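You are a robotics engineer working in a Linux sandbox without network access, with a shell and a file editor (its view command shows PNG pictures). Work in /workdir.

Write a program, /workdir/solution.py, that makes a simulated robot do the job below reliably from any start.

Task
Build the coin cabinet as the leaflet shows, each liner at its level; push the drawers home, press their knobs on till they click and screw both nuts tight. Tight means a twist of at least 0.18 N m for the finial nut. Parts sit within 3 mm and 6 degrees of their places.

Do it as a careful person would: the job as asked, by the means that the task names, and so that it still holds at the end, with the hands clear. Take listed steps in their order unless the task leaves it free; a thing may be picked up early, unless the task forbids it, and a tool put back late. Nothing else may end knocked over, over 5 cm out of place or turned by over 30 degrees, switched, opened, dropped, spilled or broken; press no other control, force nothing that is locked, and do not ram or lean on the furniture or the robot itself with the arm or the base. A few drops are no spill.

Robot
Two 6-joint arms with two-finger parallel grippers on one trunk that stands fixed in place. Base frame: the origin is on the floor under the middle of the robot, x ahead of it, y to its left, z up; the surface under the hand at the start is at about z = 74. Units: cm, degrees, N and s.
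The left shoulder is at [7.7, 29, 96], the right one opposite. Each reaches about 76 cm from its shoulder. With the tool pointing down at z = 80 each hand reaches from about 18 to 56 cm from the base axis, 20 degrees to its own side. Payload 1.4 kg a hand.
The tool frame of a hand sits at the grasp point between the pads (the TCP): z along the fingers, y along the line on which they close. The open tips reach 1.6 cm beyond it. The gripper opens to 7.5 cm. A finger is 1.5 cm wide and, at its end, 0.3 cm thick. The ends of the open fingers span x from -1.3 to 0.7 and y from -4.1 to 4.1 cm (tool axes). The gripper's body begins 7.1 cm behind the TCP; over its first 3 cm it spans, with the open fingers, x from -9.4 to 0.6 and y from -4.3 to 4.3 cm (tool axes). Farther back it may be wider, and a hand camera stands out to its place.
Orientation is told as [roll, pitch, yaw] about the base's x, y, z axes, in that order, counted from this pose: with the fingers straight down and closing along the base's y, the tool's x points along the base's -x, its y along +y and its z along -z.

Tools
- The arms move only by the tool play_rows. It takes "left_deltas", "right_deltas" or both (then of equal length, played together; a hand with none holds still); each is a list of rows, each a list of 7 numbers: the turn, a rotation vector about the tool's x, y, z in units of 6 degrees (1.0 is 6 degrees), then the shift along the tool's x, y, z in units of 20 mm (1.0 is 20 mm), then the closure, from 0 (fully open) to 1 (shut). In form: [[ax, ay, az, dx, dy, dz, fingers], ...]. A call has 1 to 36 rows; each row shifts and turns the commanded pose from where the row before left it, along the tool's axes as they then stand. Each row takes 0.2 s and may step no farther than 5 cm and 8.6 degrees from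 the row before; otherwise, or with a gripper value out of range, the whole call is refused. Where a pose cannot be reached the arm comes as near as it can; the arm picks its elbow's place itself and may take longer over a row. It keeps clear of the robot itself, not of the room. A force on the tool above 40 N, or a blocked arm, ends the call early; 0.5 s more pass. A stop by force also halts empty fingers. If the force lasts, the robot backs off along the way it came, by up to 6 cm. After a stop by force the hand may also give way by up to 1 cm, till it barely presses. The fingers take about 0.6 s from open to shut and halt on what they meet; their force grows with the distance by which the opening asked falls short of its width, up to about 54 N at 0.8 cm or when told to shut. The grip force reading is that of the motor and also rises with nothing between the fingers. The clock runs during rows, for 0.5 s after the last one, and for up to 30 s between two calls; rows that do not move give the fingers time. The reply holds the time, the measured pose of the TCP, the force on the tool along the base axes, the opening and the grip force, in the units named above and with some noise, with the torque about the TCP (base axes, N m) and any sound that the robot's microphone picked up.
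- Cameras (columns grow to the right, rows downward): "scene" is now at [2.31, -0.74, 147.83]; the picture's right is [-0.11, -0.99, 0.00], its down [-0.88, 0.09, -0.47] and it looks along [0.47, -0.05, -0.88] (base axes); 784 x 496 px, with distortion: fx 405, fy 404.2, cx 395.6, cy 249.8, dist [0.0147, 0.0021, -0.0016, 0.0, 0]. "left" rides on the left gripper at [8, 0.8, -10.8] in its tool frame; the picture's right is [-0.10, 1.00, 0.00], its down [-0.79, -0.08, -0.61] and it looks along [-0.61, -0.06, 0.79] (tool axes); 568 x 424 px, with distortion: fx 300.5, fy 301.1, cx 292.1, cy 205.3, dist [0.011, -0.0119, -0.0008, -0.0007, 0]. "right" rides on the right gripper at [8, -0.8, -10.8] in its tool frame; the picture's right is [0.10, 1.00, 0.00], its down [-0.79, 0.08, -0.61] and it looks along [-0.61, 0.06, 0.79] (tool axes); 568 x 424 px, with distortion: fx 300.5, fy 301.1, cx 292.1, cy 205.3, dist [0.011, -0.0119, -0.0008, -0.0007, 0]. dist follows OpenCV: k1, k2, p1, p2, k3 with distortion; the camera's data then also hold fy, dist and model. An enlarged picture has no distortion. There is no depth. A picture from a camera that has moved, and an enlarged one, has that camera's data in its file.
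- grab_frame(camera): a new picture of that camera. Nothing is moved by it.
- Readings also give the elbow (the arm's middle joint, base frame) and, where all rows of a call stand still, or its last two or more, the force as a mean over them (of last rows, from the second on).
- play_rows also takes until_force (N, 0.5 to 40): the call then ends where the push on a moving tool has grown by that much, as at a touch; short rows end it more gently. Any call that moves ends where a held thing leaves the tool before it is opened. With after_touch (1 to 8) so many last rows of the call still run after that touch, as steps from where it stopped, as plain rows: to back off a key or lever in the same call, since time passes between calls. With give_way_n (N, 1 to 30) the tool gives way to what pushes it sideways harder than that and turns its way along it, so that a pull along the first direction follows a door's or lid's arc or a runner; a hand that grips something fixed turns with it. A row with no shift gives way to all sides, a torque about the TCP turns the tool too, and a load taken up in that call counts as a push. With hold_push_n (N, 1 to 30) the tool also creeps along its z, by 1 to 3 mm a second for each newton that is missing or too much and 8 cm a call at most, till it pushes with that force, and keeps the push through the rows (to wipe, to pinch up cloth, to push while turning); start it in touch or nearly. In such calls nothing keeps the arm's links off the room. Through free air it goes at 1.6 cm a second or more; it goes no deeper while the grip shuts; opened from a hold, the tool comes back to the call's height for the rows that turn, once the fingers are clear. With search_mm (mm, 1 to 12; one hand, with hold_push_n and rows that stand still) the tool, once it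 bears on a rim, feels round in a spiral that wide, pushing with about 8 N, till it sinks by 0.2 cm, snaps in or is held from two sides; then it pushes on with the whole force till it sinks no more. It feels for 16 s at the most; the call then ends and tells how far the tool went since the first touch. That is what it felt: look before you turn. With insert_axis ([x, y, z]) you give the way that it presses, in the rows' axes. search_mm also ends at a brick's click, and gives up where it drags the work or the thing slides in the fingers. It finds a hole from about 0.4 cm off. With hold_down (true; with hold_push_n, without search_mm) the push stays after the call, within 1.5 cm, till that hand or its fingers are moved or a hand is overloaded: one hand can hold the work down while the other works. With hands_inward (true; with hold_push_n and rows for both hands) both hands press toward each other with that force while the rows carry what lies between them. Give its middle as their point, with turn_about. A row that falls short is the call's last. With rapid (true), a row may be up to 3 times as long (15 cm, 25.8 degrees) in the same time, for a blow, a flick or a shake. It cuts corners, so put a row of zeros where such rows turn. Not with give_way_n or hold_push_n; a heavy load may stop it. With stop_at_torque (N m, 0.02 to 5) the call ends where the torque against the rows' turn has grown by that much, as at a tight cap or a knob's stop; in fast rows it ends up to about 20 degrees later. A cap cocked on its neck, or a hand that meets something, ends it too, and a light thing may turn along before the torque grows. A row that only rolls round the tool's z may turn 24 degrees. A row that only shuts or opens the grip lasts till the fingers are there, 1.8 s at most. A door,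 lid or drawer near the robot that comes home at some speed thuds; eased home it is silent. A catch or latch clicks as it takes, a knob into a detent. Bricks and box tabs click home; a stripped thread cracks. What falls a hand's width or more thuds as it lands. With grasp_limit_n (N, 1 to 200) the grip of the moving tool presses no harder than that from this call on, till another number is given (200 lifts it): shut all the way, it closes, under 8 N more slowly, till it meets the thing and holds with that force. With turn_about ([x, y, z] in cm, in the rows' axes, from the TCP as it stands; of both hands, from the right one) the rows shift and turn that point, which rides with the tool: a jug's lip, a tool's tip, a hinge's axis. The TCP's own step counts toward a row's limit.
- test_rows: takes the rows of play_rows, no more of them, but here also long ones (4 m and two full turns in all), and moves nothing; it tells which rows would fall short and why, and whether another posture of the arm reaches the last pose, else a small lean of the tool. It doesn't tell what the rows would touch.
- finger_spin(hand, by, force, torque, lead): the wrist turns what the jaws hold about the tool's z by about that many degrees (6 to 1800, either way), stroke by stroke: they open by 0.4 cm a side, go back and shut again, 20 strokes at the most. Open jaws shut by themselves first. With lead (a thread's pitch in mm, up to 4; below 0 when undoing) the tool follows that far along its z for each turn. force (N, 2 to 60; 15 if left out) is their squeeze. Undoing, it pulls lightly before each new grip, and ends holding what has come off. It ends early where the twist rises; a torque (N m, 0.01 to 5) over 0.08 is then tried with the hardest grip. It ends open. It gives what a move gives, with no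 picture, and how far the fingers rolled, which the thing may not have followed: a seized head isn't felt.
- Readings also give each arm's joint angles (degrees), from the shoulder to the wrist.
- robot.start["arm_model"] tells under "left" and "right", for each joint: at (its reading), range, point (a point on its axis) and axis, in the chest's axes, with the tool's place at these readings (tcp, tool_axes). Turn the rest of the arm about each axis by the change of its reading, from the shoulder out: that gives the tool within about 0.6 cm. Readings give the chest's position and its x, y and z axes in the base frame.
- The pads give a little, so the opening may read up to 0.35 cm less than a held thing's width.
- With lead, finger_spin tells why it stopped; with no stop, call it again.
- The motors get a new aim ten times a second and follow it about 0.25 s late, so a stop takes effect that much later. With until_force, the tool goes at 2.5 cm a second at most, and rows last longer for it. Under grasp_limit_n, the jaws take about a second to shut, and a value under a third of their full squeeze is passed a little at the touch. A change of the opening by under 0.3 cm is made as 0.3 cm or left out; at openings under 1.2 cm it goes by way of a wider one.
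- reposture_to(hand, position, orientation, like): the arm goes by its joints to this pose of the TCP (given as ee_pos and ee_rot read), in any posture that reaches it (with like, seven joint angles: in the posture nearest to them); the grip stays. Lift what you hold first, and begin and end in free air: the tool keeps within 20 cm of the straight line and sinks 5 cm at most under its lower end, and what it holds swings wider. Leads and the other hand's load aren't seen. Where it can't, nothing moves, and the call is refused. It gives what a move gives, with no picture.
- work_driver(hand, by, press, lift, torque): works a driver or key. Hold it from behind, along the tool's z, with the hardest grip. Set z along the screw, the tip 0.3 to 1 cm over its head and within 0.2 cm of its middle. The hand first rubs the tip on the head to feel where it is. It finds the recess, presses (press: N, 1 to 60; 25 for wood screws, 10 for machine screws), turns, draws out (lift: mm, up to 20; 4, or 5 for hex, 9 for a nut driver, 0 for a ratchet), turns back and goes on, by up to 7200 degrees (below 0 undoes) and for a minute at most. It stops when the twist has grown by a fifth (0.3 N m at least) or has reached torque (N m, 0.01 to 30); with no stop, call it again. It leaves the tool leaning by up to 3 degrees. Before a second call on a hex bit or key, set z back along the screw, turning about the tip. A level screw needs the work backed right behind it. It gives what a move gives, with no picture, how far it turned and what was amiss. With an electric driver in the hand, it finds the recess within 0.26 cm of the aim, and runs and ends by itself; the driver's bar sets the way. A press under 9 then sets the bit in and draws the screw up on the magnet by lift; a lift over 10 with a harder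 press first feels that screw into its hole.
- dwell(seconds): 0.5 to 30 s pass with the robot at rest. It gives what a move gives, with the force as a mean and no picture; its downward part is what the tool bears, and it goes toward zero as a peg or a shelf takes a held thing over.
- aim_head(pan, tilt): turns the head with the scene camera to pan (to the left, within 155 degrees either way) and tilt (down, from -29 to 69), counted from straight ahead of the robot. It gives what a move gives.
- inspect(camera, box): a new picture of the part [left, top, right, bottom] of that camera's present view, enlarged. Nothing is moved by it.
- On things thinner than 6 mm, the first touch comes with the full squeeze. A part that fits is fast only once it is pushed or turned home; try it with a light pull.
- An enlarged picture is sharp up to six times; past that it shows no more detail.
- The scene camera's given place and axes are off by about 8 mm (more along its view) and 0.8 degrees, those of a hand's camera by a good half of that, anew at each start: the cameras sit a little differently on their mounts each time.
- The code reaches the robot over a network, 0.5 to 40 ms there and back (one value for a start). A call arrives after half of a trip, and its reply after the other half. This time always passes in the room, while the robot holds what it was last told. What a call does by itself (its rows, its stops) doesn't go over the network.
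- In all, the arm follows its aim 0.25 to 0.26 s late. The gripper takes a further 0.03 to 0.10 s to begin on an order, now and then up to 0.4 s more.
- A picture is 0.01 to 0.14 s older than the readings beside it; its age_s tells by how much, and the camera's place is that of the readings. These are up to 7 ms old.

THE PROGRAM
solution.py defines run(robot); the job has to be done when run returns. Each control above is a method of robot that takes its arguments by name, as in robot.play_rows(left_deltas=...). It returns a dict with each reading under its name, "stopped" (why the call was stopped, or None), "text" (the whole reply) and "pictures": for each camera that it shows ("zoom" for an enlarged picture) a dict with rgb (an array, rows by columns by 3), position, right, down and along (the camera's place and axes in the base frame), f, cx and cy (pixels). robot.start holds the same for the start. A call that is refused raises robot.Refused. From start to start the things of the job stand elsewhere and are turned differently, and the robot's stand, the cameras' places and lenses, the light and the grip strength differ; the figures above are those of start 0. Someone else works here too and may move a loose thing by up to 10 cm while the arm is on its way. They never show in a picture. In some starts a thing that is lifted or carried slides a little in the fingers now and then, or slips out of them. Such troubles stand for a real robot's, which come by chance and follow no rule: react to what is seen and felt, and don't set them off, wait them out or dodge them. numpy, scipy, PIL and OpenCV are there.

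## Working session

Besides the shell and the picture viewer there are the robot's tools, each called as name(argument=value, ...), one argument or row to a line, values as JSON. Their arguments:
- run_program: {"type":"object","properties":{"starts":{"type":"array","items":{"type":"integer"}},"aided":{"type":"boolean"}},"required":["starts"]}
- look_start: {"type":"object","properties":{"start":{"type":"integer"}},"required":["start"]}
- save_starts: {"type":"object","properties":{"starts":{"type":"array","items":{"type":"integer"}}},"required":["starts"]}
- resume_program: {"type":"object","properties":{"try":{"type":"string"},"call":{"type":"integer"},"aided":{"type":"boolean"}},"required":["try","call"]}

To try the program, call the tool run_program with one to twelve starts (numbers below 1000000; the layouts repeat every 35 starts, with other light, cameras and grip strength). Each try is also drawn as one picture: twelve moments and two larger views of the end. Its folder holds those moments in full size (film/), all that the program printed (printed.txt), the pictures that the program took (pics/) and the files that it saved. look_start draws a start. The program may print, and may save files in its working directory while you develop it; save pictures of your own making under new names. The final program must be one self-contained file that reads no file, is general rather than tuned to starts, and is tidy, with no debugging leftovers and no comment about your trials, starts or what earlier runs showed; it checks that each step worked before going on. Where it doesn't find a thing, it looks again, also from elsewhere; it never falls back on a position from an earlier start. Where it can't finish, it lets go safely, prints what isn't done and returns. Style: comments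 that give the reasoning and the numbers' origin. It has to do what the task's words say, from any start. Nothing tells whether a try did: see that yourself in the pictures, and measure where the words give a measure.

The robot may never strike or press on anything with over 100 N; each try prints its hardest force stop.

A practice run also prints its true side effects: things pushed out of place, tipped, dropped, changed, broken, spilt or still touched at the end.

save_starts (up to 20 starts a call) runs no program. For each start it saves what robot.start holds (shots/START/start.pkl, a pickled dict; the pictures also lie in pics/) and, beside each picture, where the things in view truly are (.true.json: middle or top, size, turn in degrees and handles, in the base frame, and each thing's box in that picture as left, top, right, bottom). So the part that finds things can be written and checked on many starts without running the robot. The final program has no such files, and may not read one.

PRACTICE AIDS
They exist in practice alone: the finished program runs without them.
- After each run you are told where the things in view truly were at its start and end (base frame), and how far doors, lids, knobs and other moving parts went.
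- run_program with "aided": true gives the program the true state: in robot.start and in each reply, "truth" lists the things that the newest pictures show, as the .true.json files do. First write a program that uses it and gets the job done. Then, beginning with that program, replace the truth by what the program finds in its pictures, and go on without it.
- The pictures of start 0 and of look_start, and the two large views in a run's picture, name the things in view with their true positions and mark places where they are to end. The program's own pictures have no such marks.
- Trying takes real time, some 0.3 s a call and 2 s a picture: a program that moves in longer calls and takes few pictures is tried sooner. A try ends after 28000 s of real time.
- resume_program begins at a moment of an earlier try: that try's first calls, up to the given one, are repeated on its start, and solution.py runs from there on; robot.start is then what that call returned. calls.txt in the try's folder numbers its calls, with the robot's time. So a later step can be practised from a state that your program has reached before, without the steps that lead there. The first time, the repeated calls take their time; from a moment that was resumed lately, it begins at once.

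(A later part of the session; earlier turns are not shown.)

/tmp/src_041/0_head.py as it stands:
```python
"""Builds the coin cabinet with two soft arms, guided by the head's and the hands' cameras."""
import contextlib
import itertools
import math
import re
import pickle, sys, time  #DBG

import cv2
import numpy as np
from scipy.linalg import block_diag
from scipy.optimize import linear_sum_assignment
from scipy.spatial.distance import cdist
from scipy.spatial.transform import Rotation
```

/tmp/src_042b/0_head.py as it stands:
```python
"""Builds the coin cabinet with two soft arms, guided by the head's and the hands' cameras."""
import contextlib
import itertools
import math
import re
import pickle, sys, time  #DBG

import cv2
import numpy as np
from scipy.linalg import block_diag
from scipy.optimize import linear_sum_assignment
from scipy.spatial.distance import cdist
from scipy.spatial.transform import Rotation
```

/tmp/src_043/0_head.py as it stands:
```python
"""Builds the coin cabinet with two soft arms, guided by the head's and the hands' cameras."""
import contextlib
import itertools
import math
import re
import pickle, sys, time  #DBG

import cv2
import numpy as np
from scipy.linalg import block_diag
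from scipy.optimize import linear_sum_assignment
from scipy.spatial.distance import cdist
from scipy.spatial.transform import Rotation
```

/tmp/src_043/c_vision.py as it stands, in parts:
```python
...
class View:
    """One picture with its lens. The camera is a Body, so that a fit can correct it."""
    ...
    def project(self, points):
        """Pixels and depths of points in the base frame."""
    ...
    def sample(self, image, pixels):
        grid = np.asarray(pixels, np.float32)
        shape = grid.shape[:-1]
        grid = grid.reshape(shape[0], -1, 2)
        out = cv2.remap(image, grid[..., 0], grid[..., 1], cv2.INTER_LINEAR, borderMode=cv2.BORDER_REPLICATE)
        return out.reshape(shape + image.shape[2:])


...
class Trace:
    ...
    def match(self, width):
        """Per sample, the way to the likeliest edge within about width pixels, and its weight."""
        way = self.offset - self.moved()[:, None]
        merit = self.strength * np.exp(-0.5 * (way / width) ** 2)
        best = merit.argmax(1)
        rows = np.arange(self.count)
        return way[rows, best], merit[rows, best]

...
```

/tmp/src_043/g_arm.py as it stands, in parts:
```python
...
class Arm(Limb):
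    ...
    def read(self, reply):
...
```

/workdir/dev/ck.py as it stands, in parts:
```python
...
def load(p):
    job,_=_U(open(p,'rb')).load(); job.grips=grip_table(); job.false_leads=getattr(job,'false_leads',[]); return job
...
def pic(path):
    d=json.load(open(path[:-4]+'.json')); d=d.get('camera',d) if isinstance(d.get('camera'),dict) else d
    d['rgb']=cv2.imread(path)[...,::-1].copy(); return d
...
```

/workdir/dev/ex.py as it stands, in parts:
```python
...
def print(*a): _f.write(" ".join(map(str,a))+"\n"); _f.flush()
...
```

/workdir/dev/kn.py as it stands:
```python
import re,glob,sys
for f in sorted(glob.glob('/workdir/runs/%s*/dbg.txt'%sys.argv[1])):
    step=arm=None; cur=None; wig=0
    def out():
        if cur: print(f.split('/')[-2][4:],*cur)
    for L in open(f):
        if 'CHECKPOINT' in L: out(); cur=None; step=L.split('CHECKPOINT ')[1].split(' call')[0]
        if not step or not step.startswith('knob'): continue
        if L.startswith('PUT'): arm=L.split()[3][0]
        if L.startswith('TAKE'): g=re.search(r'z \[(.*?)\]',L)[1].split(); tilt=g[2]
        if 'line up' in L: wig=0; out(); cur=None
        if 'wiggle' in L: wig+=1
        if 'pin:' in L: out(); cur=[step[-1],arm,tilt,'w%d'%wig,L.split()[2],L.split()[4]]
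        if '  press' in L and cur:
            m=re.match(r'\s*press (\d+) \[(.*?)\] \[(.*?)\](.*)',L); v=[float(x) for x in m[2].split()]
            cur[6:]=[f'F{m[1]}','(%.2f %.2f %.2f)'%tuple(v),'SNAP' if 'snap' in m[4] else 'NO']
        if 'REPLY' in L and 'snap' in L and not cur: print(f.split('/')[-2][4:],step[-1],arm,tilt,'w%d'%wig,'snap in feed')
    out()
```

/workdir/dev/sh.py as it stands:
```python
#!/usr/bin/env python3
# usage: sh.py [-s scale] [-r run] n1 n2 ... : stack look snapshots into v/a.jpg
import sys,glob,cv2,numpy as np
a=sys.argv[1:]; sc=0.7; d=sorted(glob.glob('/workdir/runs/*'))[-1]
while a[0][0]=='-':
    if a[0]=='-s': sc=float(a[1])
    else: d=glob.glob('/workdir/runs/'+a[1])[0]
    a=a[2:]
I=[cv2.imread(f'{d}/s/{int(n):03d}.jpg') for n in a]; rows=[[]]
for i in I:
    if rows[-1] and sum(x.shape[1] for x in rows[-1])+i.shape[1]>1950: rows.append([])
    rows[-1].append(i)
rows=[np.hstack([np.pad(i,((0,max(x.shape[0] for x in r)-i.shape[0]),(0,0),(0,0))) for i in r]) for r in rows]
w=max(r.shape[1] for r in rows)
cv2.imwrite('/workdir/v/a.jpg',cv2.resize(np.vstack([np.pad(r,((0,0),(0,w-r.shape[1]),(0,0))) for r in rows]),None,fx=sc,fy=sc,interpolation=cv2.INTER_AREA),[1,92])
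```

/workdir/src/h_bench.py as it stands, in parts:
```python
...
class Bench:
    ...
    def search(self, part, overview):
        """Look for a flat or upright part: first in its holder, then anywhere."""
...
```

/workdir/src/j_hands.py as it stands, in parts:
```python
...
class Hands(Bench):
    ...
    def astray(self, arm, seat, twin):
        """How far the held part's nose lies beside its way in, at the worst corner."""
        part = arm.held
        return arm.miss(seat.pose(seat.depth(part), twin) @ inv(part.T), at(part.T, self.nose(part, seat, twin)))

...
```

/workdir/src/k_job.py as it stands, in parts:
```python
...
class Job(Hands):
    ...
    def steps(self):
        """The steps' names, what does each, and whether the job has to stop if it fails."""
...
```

View /workdir/v/a.jpg

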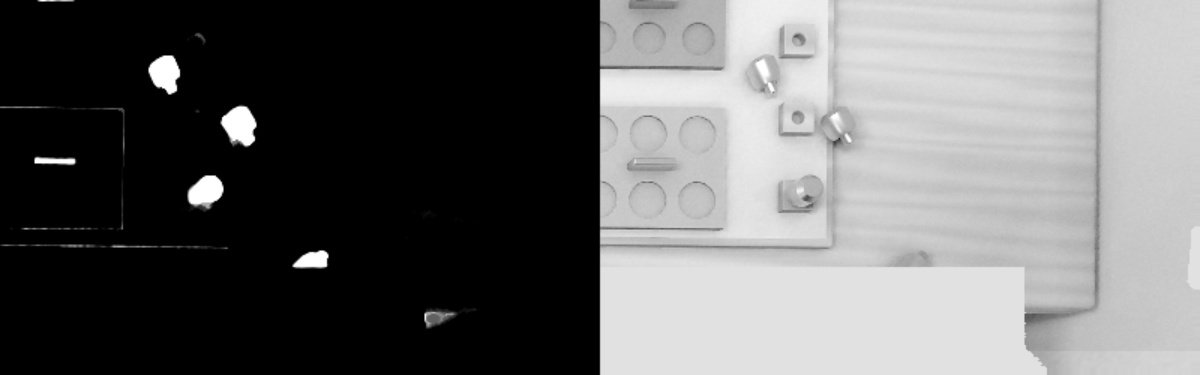

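```bash
cd /workdir; python3 dev/kn.py 04[35]; cat > dev/t17.py <<'E'
exec(open('/workdir/dev/ck.py').read())
for run in ('045_start32','045_start23','045_start26','045_start30','045_start27'):
    J=load(f'runs/{run}/ck_plinth.pkl'); v=View(pic(f'runs/{run}/pics/007_scene.png'),J.head)
    o=[]
    for y in (-38,-15,0,15,38):
        xs=np.arange(12,18,0.05); P=np.c_[xs,0*xs+y,0*xs+86.5]; c=v.sample(v.rgb,v.project(P)[0]).astype(float).sum(1)
        o.append(round(xs[np.argmax(np.diff(c))],2))
    print(run,o)
E
python3 dev/t17.py
```

```text
start11 1 r -0.82 w0 -0.02 0.15 F6 (0.22 -0.04 -0.19) SNAP
start11 2 r 0. w0 0.01 0.07 F6 (0.35 -0.03 -0.30) SNAP
start11 3 r -0.57 w0 0.03 0.10 F8 (0.53 -0.07 -0.56) SNAP
start11 4 l -0.77 w0 0.04 0.05 F12 (0.09 -0.02 -0.10) SNAP
start12 1 r -0.82 w0 0.54 0.13
start12 1 r -0.82 w0 -0.01 0.08 F10 (0.01 -0.15 -0.05) SNAP
start12 2 r -0.71 w0 0.00 0.05 F10 (0.02 -0.13 -0.14) SNAP
start12 3 r -0.77 w0 0.08 0.02 F10 (0.02 -0.19 -0.10) SNAP
start12 4 l -0.77 w0 0.10 0.03 F4 (0.16 0.01 -0.12) SNAP
start13 1 r -0.77 w0 0.01 0.08 F10 (0.64 -0.11 -0.29) SNAP
start13 2 r -0.77 w0 0.58 0.27
start13 2 r -0.77 w0 0.54 0.11
start13 2 r -0.77 w0 -0.03 0.06 F8 (0.26 -0.14 -0.22) SNAP
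start13 3 r -0.77 w0 0.60 0.44
start13 3 r -0.77 w0 0.37 0.39 F14 (0.10 -0.64 -0.96) NO
start13 3 r -0.77 w0 0.20 0.24 F14 (0.16 -0.55 -0.84) NO
start13 3 r -0.77 w0 0.59 0.18
start13 3 r -0.71 w0 0.12 0.07 F4 (0.26 -0.01 -0.15) SNAP
start13 4 r -0.71 w0 0.55 0.03
start13 4 r -0.71 w2 0.17 0.09 F18 (0.02 -1.67 -1.21) NO
start13 4 r -0.71 w1 0.25 0.10 F20 (0.02 -1.13 -0.64) NO
start13 4 l -0.64 w0 0.26 0.15 F8 (0.03 0.27 -0.61) SNAP
start14 1 r -0.82 w0 snap in feed
start14 2 l -0.71 w0 -0.10 0.11 F10 (0.15 0.04 -0.22) SNAP
start14 3 r -0.71 w0 0.01 0.04 F14 (0.25 -0.89 -0.49) SNAP
start14 4 r -0.71 w0 0.47 0.12 F16 (0.05 -0.59 -0.69) SNAP
start15 1 r -0.82 w0 0.02 0.10 F8 (0.24 -0.11 -0.14) SNAP
start15 2 r -0.82 w0 snap in feed
start15 3 r -0.82 w0 0.06 0.10 F8 (0.25 -0.07 -0.17) SNAP
start15 4 l -0.77 w1 0.05 0.07 F4 (0.11 -0.02 -0.04) SNAP
start16 1 r -0.42 w0 0.04 0.33 F16 (-0.04 -0.61 -0.91) NO
start16 1 r -0.42 w0 -0.02 0.49 F12 (0.06 -0.60 -0.82) NO
start16 2 l -0.77 w0 snap in feed
start16 3 r -0.77 w0 0.22 0.11 F8 (0.20 -0.28 -0.65) SNAP
start16 4 r -0.71 w0 0.09 0.03 F14 (0.41 -1.21 -0.42) SNAP
start17 1 r -0.82 w0 -0.06 0.20 F8 (0.06 -0.09 -0.18) SNAP
start17 2 r -0.82 w0 -0.02 0.09 F4 (0.05 -0.02 -0.04) SNAP
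start17 3 r -0.71 w0 0.03 0.04 F4 (0.03 0.01 -0.01) SNAP
start17 4 r 0. w0 0.75 0.18
start17 4 r 0. w3 0.94 0.36
start17 4 r 0. w0 0.62 0.81
start17 4 r 0. w0 0.09 0.02 F8 (0.02 -0.25 -0.25) SNAP
start18 1 r -0.77 w0 0.64 0.11
start18 1 r -0.77 w0 0.34 0.12 F6 (0.53 -0.81 -0.16) SNAP
start18 2 r -0.77 w0 0.59 0.51
start18 2 r -0.77 w0 0.49 0.14 F8 (0.05 -0.29 -0.72) SNAP
start18 3 r -0.42 w1 snap in feed
start18 4 r -0.42 w0 -0.14 0.19 F6 (0.05 -0.14 -0.25) SNAP
start19 1 l -0.77 w0 snap in feed
start19 2 r -0.77 w0 snap in feed
start19 3 r -0.77 w0 0.06 0.10 F6 (0.12 -0.09 -0.20) SNAP
start19 4 r -0.71 w0 0.57 0.13
start19 4 r -0.71 w0 0.48 0.19 F12 (-0.01 -0.71 -1.00) NO
start19 4 r -0.71 w0 0.44 0.14 F6 (0.49 -0.17 -1.37) NO
start20 1 r -0.26 w0 0.06 0.05 F10 (0.10 -0.04 -0.18) SNAP
start20 2 r -0.77 w0 0.07 0.06 F10 (0.45 -0.01 -0.28) SNAP
start20 3 r -0.71 w0 0.50 0.28
start20 3 r -0.71 w5 0.60 0.35
start20 3 r -0.71 w0 -0.06 0.08 F8 (0.29 -0.09 -0.19) SNAP
start20 4 r 0. w0 0.65 0.49
start20 4 r 0. w0 0.21 0.05 F14 (-0.07 -0.44 -0.73) SNAP
start21 1 r -0.82 w0 0.03 0.09 F8 (0.19 -0.08 -0.14) SNAP
start21 2 r -0.77 w0 0.03 0.13 F4 (0.07 -0.03 -0.05) SNAP
start21 3 r -0.77 w0 0.08 0.05 F8 (0.16 -0.09 -0.14) SNAP
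start21 4 l -0.71 w0 0.11 0.06 F14 (0.09 0.33 -0.29) SNAP
start23 1 r -0.77 w0 0.01 0.19 F10 (0.15 -0.10 -0.25) SNAP
start23 2 r -0.71 w1 0.11 0.05 F12 (0.31 -0.10 -0.31) SNAP
start23 3 r -0.77 w0 0.10 0.24 F4 (0.04 0.01 -0.12) SNAP
start24 1 r -0.26 w0 0.58 0.17
start24 1 r -0.26 w0 0.07 0.21 F8 (0.11 -0.01 -0.27) SNAP
start24 2 r -0.77 w0 0.51 0.09
start24 2 r -0.77 w0 0.54 0.15
start24 2 r -0.77 w0 0.33 0.05 F10 (0.34 -0.49 -0.78) SNAP
start24 3 l -0.77 w0 snap in feed
start24 4 l -0.77 w0 0.29 0.10 F20 (-0.07 -0.12 -0.01) NO
start24 4 l -0.77 w5 0.19 0.07 F10 (0.85 0.65 1.03) NO
start25 1 r -0.77 w0 0.65 0.23
start25 1 r -0.77 w0 0.66 0.70
start25 1 r -0.77 w0 0.70 1.13
start25 1 r -0.77 w0 0.85 1.47
start25 1 r -0.77 w0 0.22 0.04 F8 (0.09 -0.11 -0.21) SNAP
start25 2 r -0.71 w0 0.02 0.06 F8 (0.11 -0.10 -0.27) SNAP
start25 3 r 0. w0 0.62 0.17
start25 3 r 0. w0 0.61 0.25
start25 3 r 0. w0 0.53 0.14
start25 3 r 0. w0 0.56 0.11
start25 3 r 0. w0 0.53 0.14
start25 3 r 0. w0 0.64 0.22
start25 3 r 0. w0 0.61 0.19
start25 3 r 0. w1 0.75 0.43
start25 3 r -0.57 w0 snap in feed
start25 4 r -0.77 w0 0.08 0.12 F8 (0.04 -0.25 -0.19) SNAP
start26 1 r -0.82 w0 snap in feed
start26 2 r -0.42 w2 -0.01 0.14 F8 (0.05 -0.05 -0.11) SNAP
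start26 3 l -0.77 w0 0.68 0.71
start26 3 l -0.77 w0 0.49 0.10 F10 (0.44 0.32 -0.68) SNAP
start27 1 r -0.82 w0 -0.04 0.23 F4 (0.06 -0.05 -0.08) SNAP
start27 2 r -0.77 w0 0.51 0.08
start27 2 r -0.77 w0 0.52 0.11
start27 2 r -0.77 w0 0.03 0.06 F6 (0.10 -0.06 -0.20) SNAP
start27 3 r 0. w0 0.06 0.13 F6 (0.27 -0.07 -0.25) SNAP
start27 4 l -0.71 w0 0.08 0.05 F16 (0.11 -0.18 -0.13) SNAP
start28 1 r -0.82 w0 0.08 0.14 F10 (0.51 -0.04 -0.18) SNAP
start28 2 r -0.77 w0 -0.77 0.33 F6 (1.00 -0.21 -0.90) NO
start28 2 r -0.77 w0 -0.63 0.52 F8 (1.81 -0.51 -1.48) NO
start28 2 r -0.77 w0 -0.84 0.26 F6 (1.08 -0.17 -1.03) NO
start28 2 r -0.42 w0 snap in feed
start28 3 r -0.26 w3 snap in feed
start28 4 l -0.71 w0 0.14 0.05 F14 (0.12 0.21 -0.15) SNAP
start29 1 r -0.77 w0 0.05 0.06 F12 (0.79 -0.81 -0.59) SNAP
start29 2 r -0.82 w0 0.03 0.06 F16 (1.00 -2.40 -1.31) NO
start29 2 r -0.64 w0 0.00 0.08 F14 (1.23 -0.13 0.07) NO
start30 1 l -0.77 w0 0.06 0.08 F4 (0.15 -0.05 -0.15) SNAP
start30 2 l -0.71 w0 0.56 0.37
start30 2 l -0.71 w0 1.01 0.25
start30 2 l -0.71 w0 1.09 0.17
start30 2 l -0.71 w0 0.02 0.04 F4 (0.15 -0.04 -0.07) SNAP
start30 3 r -0.71 w0 0.07 0.05 F4 (0.04 -0.01 -0.13) SNAP
start30 4 r -0.71 w0 0.06 0.05 F8 (0.08 -0.14 -0.28) SNAP
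start31 1 r -0.82 w0 -0.06 0.16 F10 (0.40 -0.27 -0.16) SNAP
start31 2 r -0.77 w0 0.00 0.08 F10 (0.25 -0.32 -0.17) SNAP
start31 3 r -0.77 w0 0.09 0.04 F10 (0.11 -0.09 -0.16) SNAP
start31 4 r -0.77 w0 0.28 0.07 F18 (-0.18 -0.64 -1.09) NO
start31 4 r -0.77 w3 0.25 0.12 F20 (-0.32 -0.25 -0.90) NO
start31 4 r -0.71 w0 1.00 1.03
start31 4 r -0.71 w0 0.07 0.07 F6 (0.05 -0.13 -0.31) SNAP
start32 1 r -0.82 w0 0.10 0.10 F4 (0.09 -0.00 -0.06) SNAP
start32 2 r -0.42 w0 snap in feed
start32 3 l -0.71 w0 0.01 0.05 F4 (0.08 -0.00 -0.08) SNAP
start34 1 r -0.77 w2 0.16 0.06 F10 (0.49 -0.24 -0.36) SNAP
start34 2 r -0.82 w0 0.74 0.58
start34 2 r -0.82 w0 0.70 0.44
start34 2 r -0.82 w0 0.75 0.15
start34 2 r -0.82 w0 0.80 0.24
start34 2 r -0.77 w0 0.53 0.14
start34 2 r -0.77 w0 0.73 0.60
start34 2 r -0.77 w0 0.30 0.12 F16 (0.47 -1.02 -1.11) NO
start34 2 r -0.77 w0 0.61 0.18
start34 2 r 0. w0 -0.51 0.42 F8 (0.35 0.02 -0.15) SNAP
start34 3 l -0.77 w0 0.06 0.06 F4 (0.39 -0.06 0.04) SNAP
start34 4 r -0.77 w0 -0.35 0.24 F4 (0.11 -0.01 -0.15) SNAP
045_start32 [np.float64(16.1), np.float64(15.75), np.float64(15.9), np.float64(16.15), np.float64(16.4)]
045_start23 [np.float64(15.7), np.float64(12.4), np.float64(13.05), np.float64(12.7), np.float64(13.0)]
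045_start26 [np.float64(16.7), np.float64(16.65), np.float64(12.65), np.float64(14.4), np.float64(14.05)]Traceback (most recent call last):
  File "/workdir/dev/t17.py", line 3, in <module>
    J=load(f'runs/{run}/ck_plinth.pkl'); v=View(pic(f'runs/{run}/pics/007_scene.png'),J.head)
                                                ~~~^^^^^^^^^^^^^^^^^^^^^^^^^^^^^^^^^^
  File "<string>", line 20, in pic
FileNotFoundError: [Errno 2] No such file or directory: 'runs/045_start30/pics/007_scene.json'
```

```bash
cd /workdir; n=$(grep -n "CHECKPOINT knob 1" runs/045_start29/dbg.txt | cut -d: -f1); W=200 dev/l 045_start29 $n $((n+190)) | grep -v "look #\|line up\|watch" | head -90
```

```text
998 === CHECKPOINT knob 1 call 1001 real 1502 t 1228.3
999 cabinet 0.6976834395742392 2.3256360485555305
1000 choose {0: (-1.406209538457188)}
1001 TAKE knob 1 right score -1.4 tcp [0.96 0. 2.26] z [-0.64 0. -0.77] x [-0.77 0. 0.64] to [38.92 10.66 76.86] 164
1006  at grip, miss [-0. 0.02 0.05 0.23 -0.2 0.14] opening 3.60
1008 PUT knob 1 right [38.88 10.69 76.86] 0
1037   pin: depth 0.05 astray 0.06 drawer out -0.05
1038   press 4 [ 0.19 -0.06 0.07] [-1.8 2. -0.6] 
1039   press 6 [ 0.4 -0.17 -0. ] [-3. 1.4 -3.1] 
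1040   press 8 [ 0.56 -0.27 -0.05] [-2.5 5.5 -2.2] 
1041   press 10 [ 0.7 -0.48 -0.24] [-4.2 1.3 -5.2] 
1042       REPLY play_rows None {'heard': 'snap'}
1043   press 12 [ 0.79 -0.81 -0.59] [-5.2 -1.5 -5.4] snap
1048  placed knob 1 True off 0.18 [ 0.04 -0.05 0.17 0.35 -0.53 -0.26]
1049 push home -0.0833323574753706
1050 === CHECKPOINT knob 2 call 1059 real 1703 t 1309.5
1051 cabinet 0.5062026000314043 5.2038006403637125
1052 choose {1: (-0.5485221820413845)}
1053 TAKE knob 2 right score -0.5 tcp [0.89 0. 2.4 ] z [-0.57 0. -0.82] x [-0.82 0. 0.57] to [39.22 9.96 79.89] -97
1058  at grip, miss [-0.03 -0.03 -0.01 0.17 0.39 0.16] opening 3.60
1060 PUT knob 2 right [39.22 9.96 79.89] 0
1088   pin: depth 0.03 astray 0.06 drawer out -0.11
1089   press 4 [ 0.18 -0.19 0.03] [ 0.6 2.7 -3.2] 
1090   press 6 [ 0.35 -0.29 0.02] [ 1.7 6.9 -8.4] 
1091   press 8 [ 0.5 -0.57 -0.01] [ 1.4 4.9 -5.8] 
1092   press 10 [ 0.55 -0.91 -0.13] [-1. 3.8 -5.1] 
1093   press 12 [ 0.68 -1.29 -0.35] [-3.7 3.3 -5.3] 
1094   press 14 [ 0.78 -1.85 -0.74] [-3.7 2.9 -2.7] 
1095   press 16 [ 1. -2.4 -1.31] [-3.9 4.8 -3. ] 
1100   drawn out True 0.1453373997618499
1109  placed knob 2 False off 1.36 [ 0.12 -1.19 0.41 -8.34 1.61 2.75]
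1110 TROUBLE knob 2 the knob 2 is not seen in its place 
1112       REPLY play_rows None {'right hand out of reach, approached as far as the arm can': "row 2 (row 2: the arm would meet the robot's body; short by 0.5 cm and 0.0 degrees)"}
1121 choose {}
1131 TAKE knob 2 right score -1.3 tcp [1.07 0. 1.98] z [-0.77 0. -0.64] x [-0.64 0. 0.77] to [38.47 7.36 80.4 ] 5
1136  at grip, miss [-0.03 -0.04 0.02 -0.16 -0.15 -0.07] opening 3.20
1138 PUT knob 2 right [38.47 7.3 80.4 ] 0
1185   pin: depth 0.00 astray 0.08 drawer out 5.45
1186   press 4 [ 0.03 -0.11 -0.27] [-5.7 -3.9 0.4] 
1187   press 6 [ 0.07 -0.18 -0.4 ] [-7.9 -1.3 0.7] 
1188   press 8 [ 0.15 -0.26 -0.53] [-7.4 6.7 1.3] 
```

```bash
cd /workdir; cat > dev/kn2.py <<'E'
import re,glob,sys
import numpy as np
R=[]
for f in sorted(glob.glob('/workdir/runs/%s*/dbg.txt'%sys.argv[1])):
    step=None; steps=[]; lu=None
    for L in open(f):
        if 'CHECKPOINT' in L: step=L.split('CHECKPOINT ')[1].split(' call')[0]
        if not step or not step.startswith('knob'): continue
        if 'line up' in L: steps=[]; wig=0
        if 'wiggle' in L: wig+=1
        if '   step' in L:
            m=re.match(r'\s*step (\S+) -> (\S+) astray (\S+) \[(.*?)\]',L); steps.append((float(m[2]),float(m[3]),[float(x) for x in m[4].split()]))
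        if L.startswith('      knob'): kl=[float(x) for x in re.search(r'\[(.*?)\]',L)[1].split()]
        if 'pin:' in L and not wig and steps:
            c=min(steps,key=lambda s:abs(s[0]-0.7))
            R.append((float(L.split()[2]),steps[-1][0],c[1],*c[2][:2],*steps[-1][2][:2],f.split('/')[-2][9:],step[-1]))
for r in sorted(R): print('seen %.2f enc %.2f  astray@gate %.2f (%.2f %.2f) end (%.2f %.2f) %s k%s'%r)
E
python3 dev/kn2.py 04[35] | awk 'NR%2==0 || $2>0.15'
```

```text
seen -0.77 enc -0.70  astray@gate 0.04 (-0.02 -0.03) end (0.10 -0.16) 28 k2
seen -0.51 enc -0.03  astray@gate 0.05 (-0.05 0.01) end (-0.03 -0.07) 34 k2
seen -0.14 enc -0.13  astray@gate 0.12 (-0.08 -0.08) end (-0.04 -0.04) 18 k4
seen -0.06 enc -0.23  astray@gate 0.24 (0.24 0.04) end (-0.09 -0.17) 31 k1
seen -0.06 enc -0.09  astray@gate 0.16 (-0.01 -0.15) end (-0.10 -0.13) 20 k3
seen -0.03 enc -0.34  astray@gate 0.07 (0.07 0.02) end (-0.02 -0.17) 13 k2
seen -0.02 enc -0.27  astray@gate 0.04 (0.02 0.03) end (-0.15 -0.16) 17 k2
seen -0.01 enc -0.32  astray@gate 0.12 (0.01 -0.11) end (-0.18 -0.24) 12 k1
seen 0.00 enc -0.20  astray@gate 0.20 (-0.04 -0.19) end (-0.12 -0.08) 31 k2
seen 0.01 enc -0.35  astray@gate 0.03 (0.03 -0.02) end (-0.14 -0.04) 14 k3
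seen 0.01 enc -0.10  astray@gate 0.05 (0.04 0.01) end (-0.03 -0.03) 11 k2
seen 0.01 enc -0.07  astray@gate 0.08 (0.04 0.06) end (-0.07 0.10) 32 k3
seen 0.02 enc -0.30  astray@gate 0.11 (0.11 0.01) end (-0.04 -0.17) 25 k2
seen 0.03 enc -0.18  astray@gate 0.18 (-0.12 -0.13) end (-0.10 0.12) 29 k2
seen 0.03 enc -0.17  astray@gate 0.11 (-0.10 -0.04) end (-0.08 -0.02) 11 k3
seen 0.03 enc -0.12  astray@gate 0.08 (0.06 0.05) end (-0.06 -0.15) 21 k2
seen 0.04 enc 0.03  astray@gate 0.12 (0.07 0.09) end (-0.05 0.17) 11 k4
seen 0.05 enc -0.30  astray@gate 0.09 (0.08 -0.03) end (-0.10 -0.12) 29 k1
seen 0.06 enc -0.32  astray@gate 0.05 (0.05 -0.00) end (-0.10 0.08) 19 k3
seen 0.06 enc -0.18  astray@gate 0.10 (0.09 -0.02) end (-0.07 0.01) 20 k1
seen 0.06 enc -0.17  astray@gate 0.05 (0.05 -0.00) end (0.02 -0.16) 27 k3
seen 0.07 enc -0.37  astray@gate 0.19 (0.14 0.12) end (-0.08 0.10) 30 k3
seen 0.07 enc -0.15  astray@gate 0.05 (0.04 -0.02) end (-0.09 -0.11) 20 k2
seen 0.08 enc -0.45  astray@gate 0.11 (0.10 -0.03) end (-0.13 0.02) 25 k4
seen 0.08 enc -0.31  astray@gate 0.10 (0.09 -0.03) end (-0.11 -0.07) 12 k3
seen 0.08 enc -0.04  astray@gate 0.14 (-0.06 0.12) end (-0.09 0.18) 27 k4
seen 0.09 enc -0.23  astray@gate 0.22 (0.19 0.09) end (-0.18 -0.09) 31 k3
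seen 0.10 enc -0.33  astray@gate 0.04 (-0.03 0.02) end (-0.17 -0.06) 32 k1
seen 0.10 enc -0.17  astray@gate 0.08 (0.08 -0.02) end (-0.05 0.15) 12 k4
seen 0.12 enc 0.01  astray@gate 0.08 (0.06 0.05) end (-0.10 -0.14) 13 k3
seen 0.20 enc -0.74  astray@gate 0.17 (-0.05 -0.16) end (-0.10 -0.24) 13 k3
seen 0.21 enc 0.23  astray@gate 0.06 (0.02 -0.05) end (-0.08 0.19) 20 k4
seen 0.22 enc -0.51  astray@gate 0.07 (0.07 0.03) end (-0.17 -0.14) 25 k1
seen 0.22 enc 0.08  astray@gate 0.26 (0.24 0.10) end (-0.08 -0.10) 16 k3
seen 0.26 enc -0.58  astray@gate 0.26 (-0.05 0.25) end (0.01 0.12) 13 k4
seen 0.28 enc -0.00  astray@gate 0.20 (0.15 0.13) end (-0.07 0.02) 31 k4
seen 0.29 enc 0.07  astray@gate 0.04 (-0.04 0.02) end (-0.11 0.14) 24 k4
seen 0.30 enc -0.20  astray@gate 0.31 (0.28 0.12) end (-0.14 -0.34) 34 k2
seen 0.33 enc -0.66  astray@gate 0.27 (0.25 0.08) end (-0.07 -0.15) 24 k2
seen 0.34 enc -0.36  astray@gate 0.26 (-0.21 -0.16) end (0.06 -0.21) 18 k1
seen 0.37 enc -0.57  astray@gate 0.15 (0.15 0.02) end (-0.00 0.05) 13 k3
seen 0.44 enc -0.60  astray@gate 0.12 (-0.07 -0.08) end (0.03 0.04) 19 k4
seen 0.47 enc -0.04  astray@gate 0.08 (0.06 0.05) end (-0.31 0.05) 14 k4
seen 0.48 enc 0.23  astray@gate 0.16 (0.15 0.04) end (-0.24 0.12) 19 k4
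seen 0.49 enc 0.04  astray@gate 0.11 (0.05 -0.09) end (-0.11 -0.15) 18 k2
seen 0.49 enc 0.26  astray@gate 0.23 (0.21 -0.08) end (-0.31 0.12) 26 k3
seen 0.50 enc 0.20  astray@gate 0.16 (-0.11 -0.11) end (-0.45 0.05) 20 k3
seen 0.51 enc 0.04  astray@gate 0.04 (0.02 -0.03) end (-0.11 0.15) 24 k2
seen 0.51 enc 0.12  astray@gate 0.12 (-0.05 -0.11) end (-0.08 -0.12) 27 k2
seen 0.52 enc 0.20  astray@gate 0.03 (-0.01 -0.03) end (-0.22 -0.21) 27 k2
seen 0.53 enc 0.11  astray@gate 0.13 (0.05 0.11) end (-0.04 -0.11) 34 k2
seen 0.53 enc 0.18  astray@gate 0.18 (0.17 -0.02) end (-0.08 0.16) 25 k3
seen 0.53 enc 0.21  astray@gate 0.06 (-0.05 -0.00) end (-0.07 -0.20) 25 k3
seen 0.54 enc -0.01  astray@gate 0.09 (0.09 -0.00) end (-0.04 0.06) 24 k2
seen 0.54 enc 0.12  astray@gate 0.08 (-0.01 -0.07) end (-0.19 -0.17) 13 k2
seen 0.54 enc 0.17  astray@gate 0.04 (-0.01 -0.04) end (-0.30 -0.22) 12 k1
seen 0.55 enc 0.15  astray@gate 0.15 (-0.11 -0.10) end (-0.05 0.04) 13 k4
seen 0.56 enc 0.22  astray@gate 0.13 (0.13 -0.00) end (0.12 -0.02) 25 k3
seen 0.56 enc 0.24  astray@gate 0.04 (-0.04 -0.01) end (-0.46 0.45) 30 k2
seen 0.57 enc 0.18  astray@gate 0.27 (0.24 0.13) end (-0.22 0.18) 19 k4
seen 0.58 enc 0.15  astray@gate 0.07 (0.05 0.04) end (-0.09 -0.14) 24 k1
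seen 0.58 enc 0.16  astray@gate 0.13 (0.12 0.05) end (-0.05 -0.01) 13 k2
seen 0.59 enc -0.81  astray@gate 0.10 (0.10 -0.00) end (-0.11 0.11) 13 k3
seen 0.59 enc -0.02  astray@gate 0.24 (0.16 0.18) end (-0.20 0.16) 18 k2
seen 0.60 enc 0.20  astray@gate 0.15 (-0.06 -0.13) end (-0.18 0.12) 13 k3
seen 0.61 enc 0.18  astray@gate 0.37 (-0.33 -0.15) end (-0.04 -0.13) 34 k2
seen 0.61 enc 0.22  astray@gate 0.10 (0.10 0.00) end (-0.05 -0.11) 25 k3
seen 0.61 enc 0.25  astray@gate 0.06 (0.05 -0.02) end (-0.13 0.21) 25 k3
seen 0.62 enc -1.22  astray@gate 0.05 (-0.05 0.01) end (0.04 0.10) 17 k4
seen 0.62 enc 0.20  astray@gate 0.34 (0.30 0.16) end (0.01 -0.17) 25 k3
seen 0.64 enc -0.07  astray@gate 0.16 (0.12 0.10) end (0.15 -0.16) 18 k1
seen 0.64 enc 0.19  astray@gate 0.15 (0.14 0.00) end (-0.14 0.22) 25 k3
seen 0.65 enc 0.13  astray@gate 0.11 (0.11 -0.01) end (0.01 0.19) 20 k4
seen 0.65 enc 0.19  astray@gate 0.07 (0.07 0.01) end (-0.30 0.07) 25 k1
seen 0.66 enc -0.56  astray@gate 0.05 (-0.02 -0.05) end (-0.05 -0.08) 25 k1
seen 0.68 enc 0.26  astray@gate 0.11 (0.07 -0.07) end (-0.55 -0.11) 26 k3
seen 0.70 enc -0.56  astray@gate 0.12 (-0.05 -0.10) end (-0.33 -0.15) 25 k1
seen 0.70 enc 0.19  astray@gate 0.12 (0.09 -0.07) end (-0.41 0.21) 34 k2
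seen 0.73 enc 0.22  astray@gate 0.33 (0.27 0.17) end (-0.54 -0.06) 34 k2
seen 0.74 enc 0.19  astray@gate 0.04 (0.04 0.01) end (-0.27 0.44) 34 k2
seen 0.75 enc -0.62  astray@gate 0.04 (0.03 -0.02) end (-0.25 -0.06) 34 k2
seen 0.75 enc 0.19  astray@gate 0.09 (0.08 -0.02) end (0.00 0.08) 17 k4
seen 0.80 enc -0.66  astray@gate 0.06 (-0.05 -0.04) end (0.13 -0.02) 34 k2
seen 0.85 enc -0.64  astray@gate 0.21 (0.07 -0.19) end (-0.29 -0.05) 25 k1
seen 1.00 enc 0.20  astray@gate 0.07 (-0.00 0.07) end (-0.56 0.17) 31 k4
seen 1.01 enc -0.77  astray@gate 0.31 (-0.14 -0.27) end (-0.15 -0.39) 30 k2
seen 1.09 enc -0.87  astray@gate 0.47 (-0.07 -0.45) end (-0.02 -0.60) 30 k2
```

```bash
cd /workdir; for r in runs/045_*; do echo $r $(stat -c %y $r/ck_survey.pkl | cut -c12-19) $(stat -c %y $r/dbg.txt | cut -c12-19) $(tail -400 $r/dbg.txt | grep "CHECKPOINT end" ); done; du -sh runs; df -h . | tail -1
```

```text
runs/045_start23 15:38:58 16:30:48 === CHECKPOINT end call 1688 real 3111 t 2009.0
runs/045_start24 15:39:18 16:46:20 === CHECKPOINT end call 1993 real 4022 t 2690.5
runs/045_start25 15:39:47 16:58:56 === CHECKPOINT end call 2323 real 4750 t 3159.2
runs/045_start26 15:39:51 16:37:01 === CHECKPOINT end call 1818 real 3434 t 2269.1
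runs/045_start27 15:39:49 16:36:27 === CHECKPOINT end call 1647 real 3398 t 2236.4
runs/045_start28 15:39:16 16:43:19 === CHECKPOINT end call 1919 real 3842 t 2585.2
runs/045_start29 15:38:57 16:43:46 === CHECKPOINT end call 1996 real 3886 t 2641.9
runs/045_start30 15:39:48 16:43:11 === CHECKPOINT end call 1889 real 3803 t 2522.0
runs/045_start31 15:38:57 16:46:41 === CHECKPOINT end call 1977 real 4062 t 2735.2
runs/045_start32 15:39:19 16:34:55 === CHECKPOINT end call 1915 real 3338 t 2324.0
runs/045_start33 15:38:57 15:50:36 === CHECKPOINT end call 564 real 699 t 572.1
runs/045_start34 15:39:18 16:55:15 === CHECKPOINT end call 2257 real 4556 t 3055.0
14G	runs
/dev/vda        252G   16G   66G  19% /
```

```bash
cd /workdir; n=$(grep -n "CHECKPOINT knob 2" runs/045_start28/dbg.txt | cut -d: -f1); A=1 W=150 dev/l 045_start28 $n $((n+75)) | grep -v "step\|^.... travel"; 
```

```text
962 === CHECKPOINT knob 2 call 985 real 1716 t 1226.6
963 cabinet 1.0788237784122883 2.3857011493224825
964 choose {1: (-0.990471160732447)}
965 TAKE knob 2 right score -1.0 tcp [0.96 0. 2.26] z [-0.64 0. -0.77] x [-0.77 0. 0.64] to [38.75 -1.03 79.9 ] -100
966 travel left 1 legs to [ 24.06 33. 112.77] [ 10. -30. 95. 80. 0. 0.] lag [ 0.27 -0.32 0.65 0.27 0.21 -0.43]
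967 travel right 3 legs to [ 45.21 -43.33 78.66] [-11. 28. 132. -24. -23. 21.] lag [-0.2 0.44 -0.85 0.2 0.21 -0.37]
968  look #101 c991 True [0.71, 0.67, 0.65] right [ 0.07 0.23 -0.07 0.65 -0.25 0.06] 
969       knob 2 [ 0.31 -0.22 -0.16 0.03 0.03 1. ] 0.95/20 0.82/54 0.00/0 | 81 98 100
970  look #102 c995 True [0.72, 0.85, 0.72] right [-0.02 0.01 -0.04 0.04 0.05 -0.09] 
971       knob 2 [ 0.25 -0.18 -0.06 0.1 0.11 1.06] 1.00/24 0.77/51 0.00/0 | 82 99 100
972  at grip, miss [-0.07 0.01 -0.01 -0.14 -0.05 0.11] opening 3.60
973  closed 1.64
974 PUT knob 2 right [38.75 -1.03 79.9 ] 0
975 travel right 2 legs to [34.84 -0.64 81.25] [ 57. 24. 129. -12. -39. 59.] lag [-0.2 0.52 0.02 -0.66 0. -0.59]
976  watch left from [-9.66 21.69 2.78] sine 0.95 [(0.21), (0.68), (0.44)]
977 travel left 1 legs to [37.06 9.83 81.84] [ -5. 48. 119. -14. -80. -27.] lag [-0.01 0.13 0.75 -2.36 -0.28 -1.58]
978  look #103 c1008 True [0.71, 0.69, 0.73] right [-0.14 0.33 -0.07 0.42 0.01 0.35] left [ 0.15 -0.07 -0.14 0.28 0.07 0.24] 
979       plinth [ 0.03 -0.04 0. 0.03 0.01 0.18] 0.84/236 1.00/6 0.80/156 0.72/53 0.65/60 
980       drawer 2 [-0.22 -0.08 0.03 0.03 0.05 -0.27] 0.92/110 0.94/95 0.91/71 1.00/104 0.00/0 
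981       knob 2 [-0.51 0.12 0.75 0.23 2.17 0.18] 0.77/17 0.38/23 0.77/20 0.52/56 0.00/0 | 81 82 96 79 77 73 80 68
982   line up: miss 0.71 [0.49 0.48 0.09 0.8 2.11 0.6 ]
983  look #104 c1015 True [0.71, 0.77, 0.7] right [ 0.14 -0.06 -0.02 0.13 0.04 -0.3 ] left [-0.11 -0.02 -0.02 -0.07 0. -0.15] 
984       plinth [-0.1 -0. 0. 0.01 -0. 0.13] 0.82/227 0.00/0 0.82/159 0.77/55 0.75/88 
985       drawer 2 [ 0.05 0.04 -0.02 0.09 0.26 0.33] 0.92/109 0.92/81 0.79/70 0.99/134 0.25/7 
986       knob 2 [-0.25 0.05 0.4 0.38 -0.12 0.28] 0.91/20 0.58/38 0.70/19 0.56/64 0.00/0 | 84 70 84 96 82 89 91 89 77
987   line up: miss 0.73 [ 0.71 -0.02 0.01 -0.1 -0.45 -1.15]
988  look #105 c1023 True [0.69, 0.71, 0.67] right [-0.08 -0.06 -0.04 -0.12 0.17 0.04] left [ 0.03 0.01 -0. -0.03 -0.09 -0. ] 
989       plinth [ 0.03 0.02 0. 0. -0.01 -0.03] 0.82/228 1.00/6 0.86/166 0.61/43 0.74/93 
990       drawer 2 [ 0.15 0.05 -0.01 -0.13 0.12 -0.72] 0.95/105 0.92/80 0.83/73 0.94/137 0.70/23 
991       knob 2 [-0.14 0.04 0.33 0.62 2.73 0.44] 0.95/20 0.77/54 0.50/16 0.36/48 0.00/0 | 81 84 83 96 88 74 92 90 77
992   line up: miss 0.24 [ 0.03 -0.14 -0.15 0.49 2.84 0.68]
1003  look #106 c1040 True [0.76, 0.78, 0.69] right [-0.05 0.24 0.04 0.19 0.12 0.34] left [ 0.01 -0.04 0. 0.01 0.07 0.01] 
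1004       plinth [ 0.02 -0.02 0. 0.01 -0.02 -0.02] 0.82/230 0.00/0 0.84/159 0.54/77 0.72/90 
1005       drawer 2 [-0.13 0.13 0.01 0.06 -0.13 -0.07] 0.97/102 0.94/84 0.97/63 0.98/116 0.21/4 
1006       knob 2 [-0.14 0.02 -0.03 -0.09 -5.03 -0.09] 0.88/14 0.81/34 0.29/4 0.19/9 0.00/0 | 77 74 84 97 80 90 90 91 75
1007   pin: depth -0.77 astray 0.33 drawer out -0.05
1008   press 4 [ 0.41 -0.04 -0.35] [ 0.4 -1.8 -0.6] 
1009   press 6 [ 1. -0.21 -0.9 ] [ 1.6 2.3 -2.4] 
1010  look #107 c1050 True [0.58, 0.74, 0.68] right [ 0.05 -0.12 -0.08 -0.02 -0.12 -0.29] left [-0.01 0. -0.02 -0.01 -0.16 -0.06] 
1011       plinth [-0.38 0.04 0.02 -0.04 -0.09 -0.06] 0.83/237 0.00/0 0.82/158 0.70/99 0.81/122 
1012       drawer 2 [ 0.02 -0.14 0. -0.01 0.95 0.25] 0.92/121 0.92/108 0.93/74 0.93/124 1.00/32 
1013       knob 2 [0.16 0.01 0.14 0.23 8.22 0.16] 0.90/19 0.70/51 0.37/14 0.48/55 0.00/0 | 86 83 88 77 84 82 92 89 77
1014   drawn out True 1.3829091561089655
1015  look #108 c1055 True [0.68, 0.77, 0.64] right [-0. 0. 0. -0.01 -0.07 0.01] left [ 0.02 -0. -0. -0.01 -0.07 -0.02] 
1016       plinth [ 0.02 0. -0. 0. 0. -0.06] 0.81/231 0.00/0 0.84/160 0.96/25 0.80/132 
1017       drawer 2 [-0.03 -0.01 0. -0.03 -0.13 -0.31] 0.90/119 0.89/90 0.94/75 0.97/126 1.00/32 
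1018       knob 2 [0.02 0.02 0.03 0.04 1.56 0.03] 0.86/19 0.61/43 0.34/13 0.45/69 0.00/0 | 87 84 85 76 76 84 90 88 76
1019   line up: miss 1.30 [-0.04 -0.05 1.31 1.21 1.53 -0.57]
1020  look #109 c1063 True [0.67, 0.73, 0.66] right [-0.02 0.04 0.02 0.11 0.19 0.08] left [-0. 0. 0. -0.02 -0.02 -0.02] 
1021       plinth [-0.01 0. -0. -0.01 -0.04 0.05] 0.66/182 0.00/0 0.83/160 0.57/43 0.93/158 
1022       drawer 2 [ 0.11 -0.01 0. -0.07 -0.38 1.2 ] 0.59/151 0.97/227 0.96/86 0.92/141 1.00/62 
1023       knob 2 [-0.2 0.04 0.25 0.42 -0.67 0.25] 0.78/18 0.74/53 0.58/22 0.44/67 0.00/0 | 74 83 86 88 56 74 86 91 71
1024   line up: miss 0.19 [ 0.15 0.05 0.04 0.34 -0.05 -2.06]
1036  look #110 c1081 True [0.7, 0.72, 0.68] right [-0.05 0.2 0.04 0.12 0.1 0.43] left [-0.01 -0.02 -0. -0.01 0.03 -0.03] 
1037       plinth [ 0.01 -0.01 0. -0. -0.02 0.14] 0.83/232 0.00/0 0.85/163 0.58/86 0.78/127 
```

```bash
cd /workdir; python3 dev/sh.py -r 045_start28 -s 0.55 102 103 105
```

```text
(no output)
```

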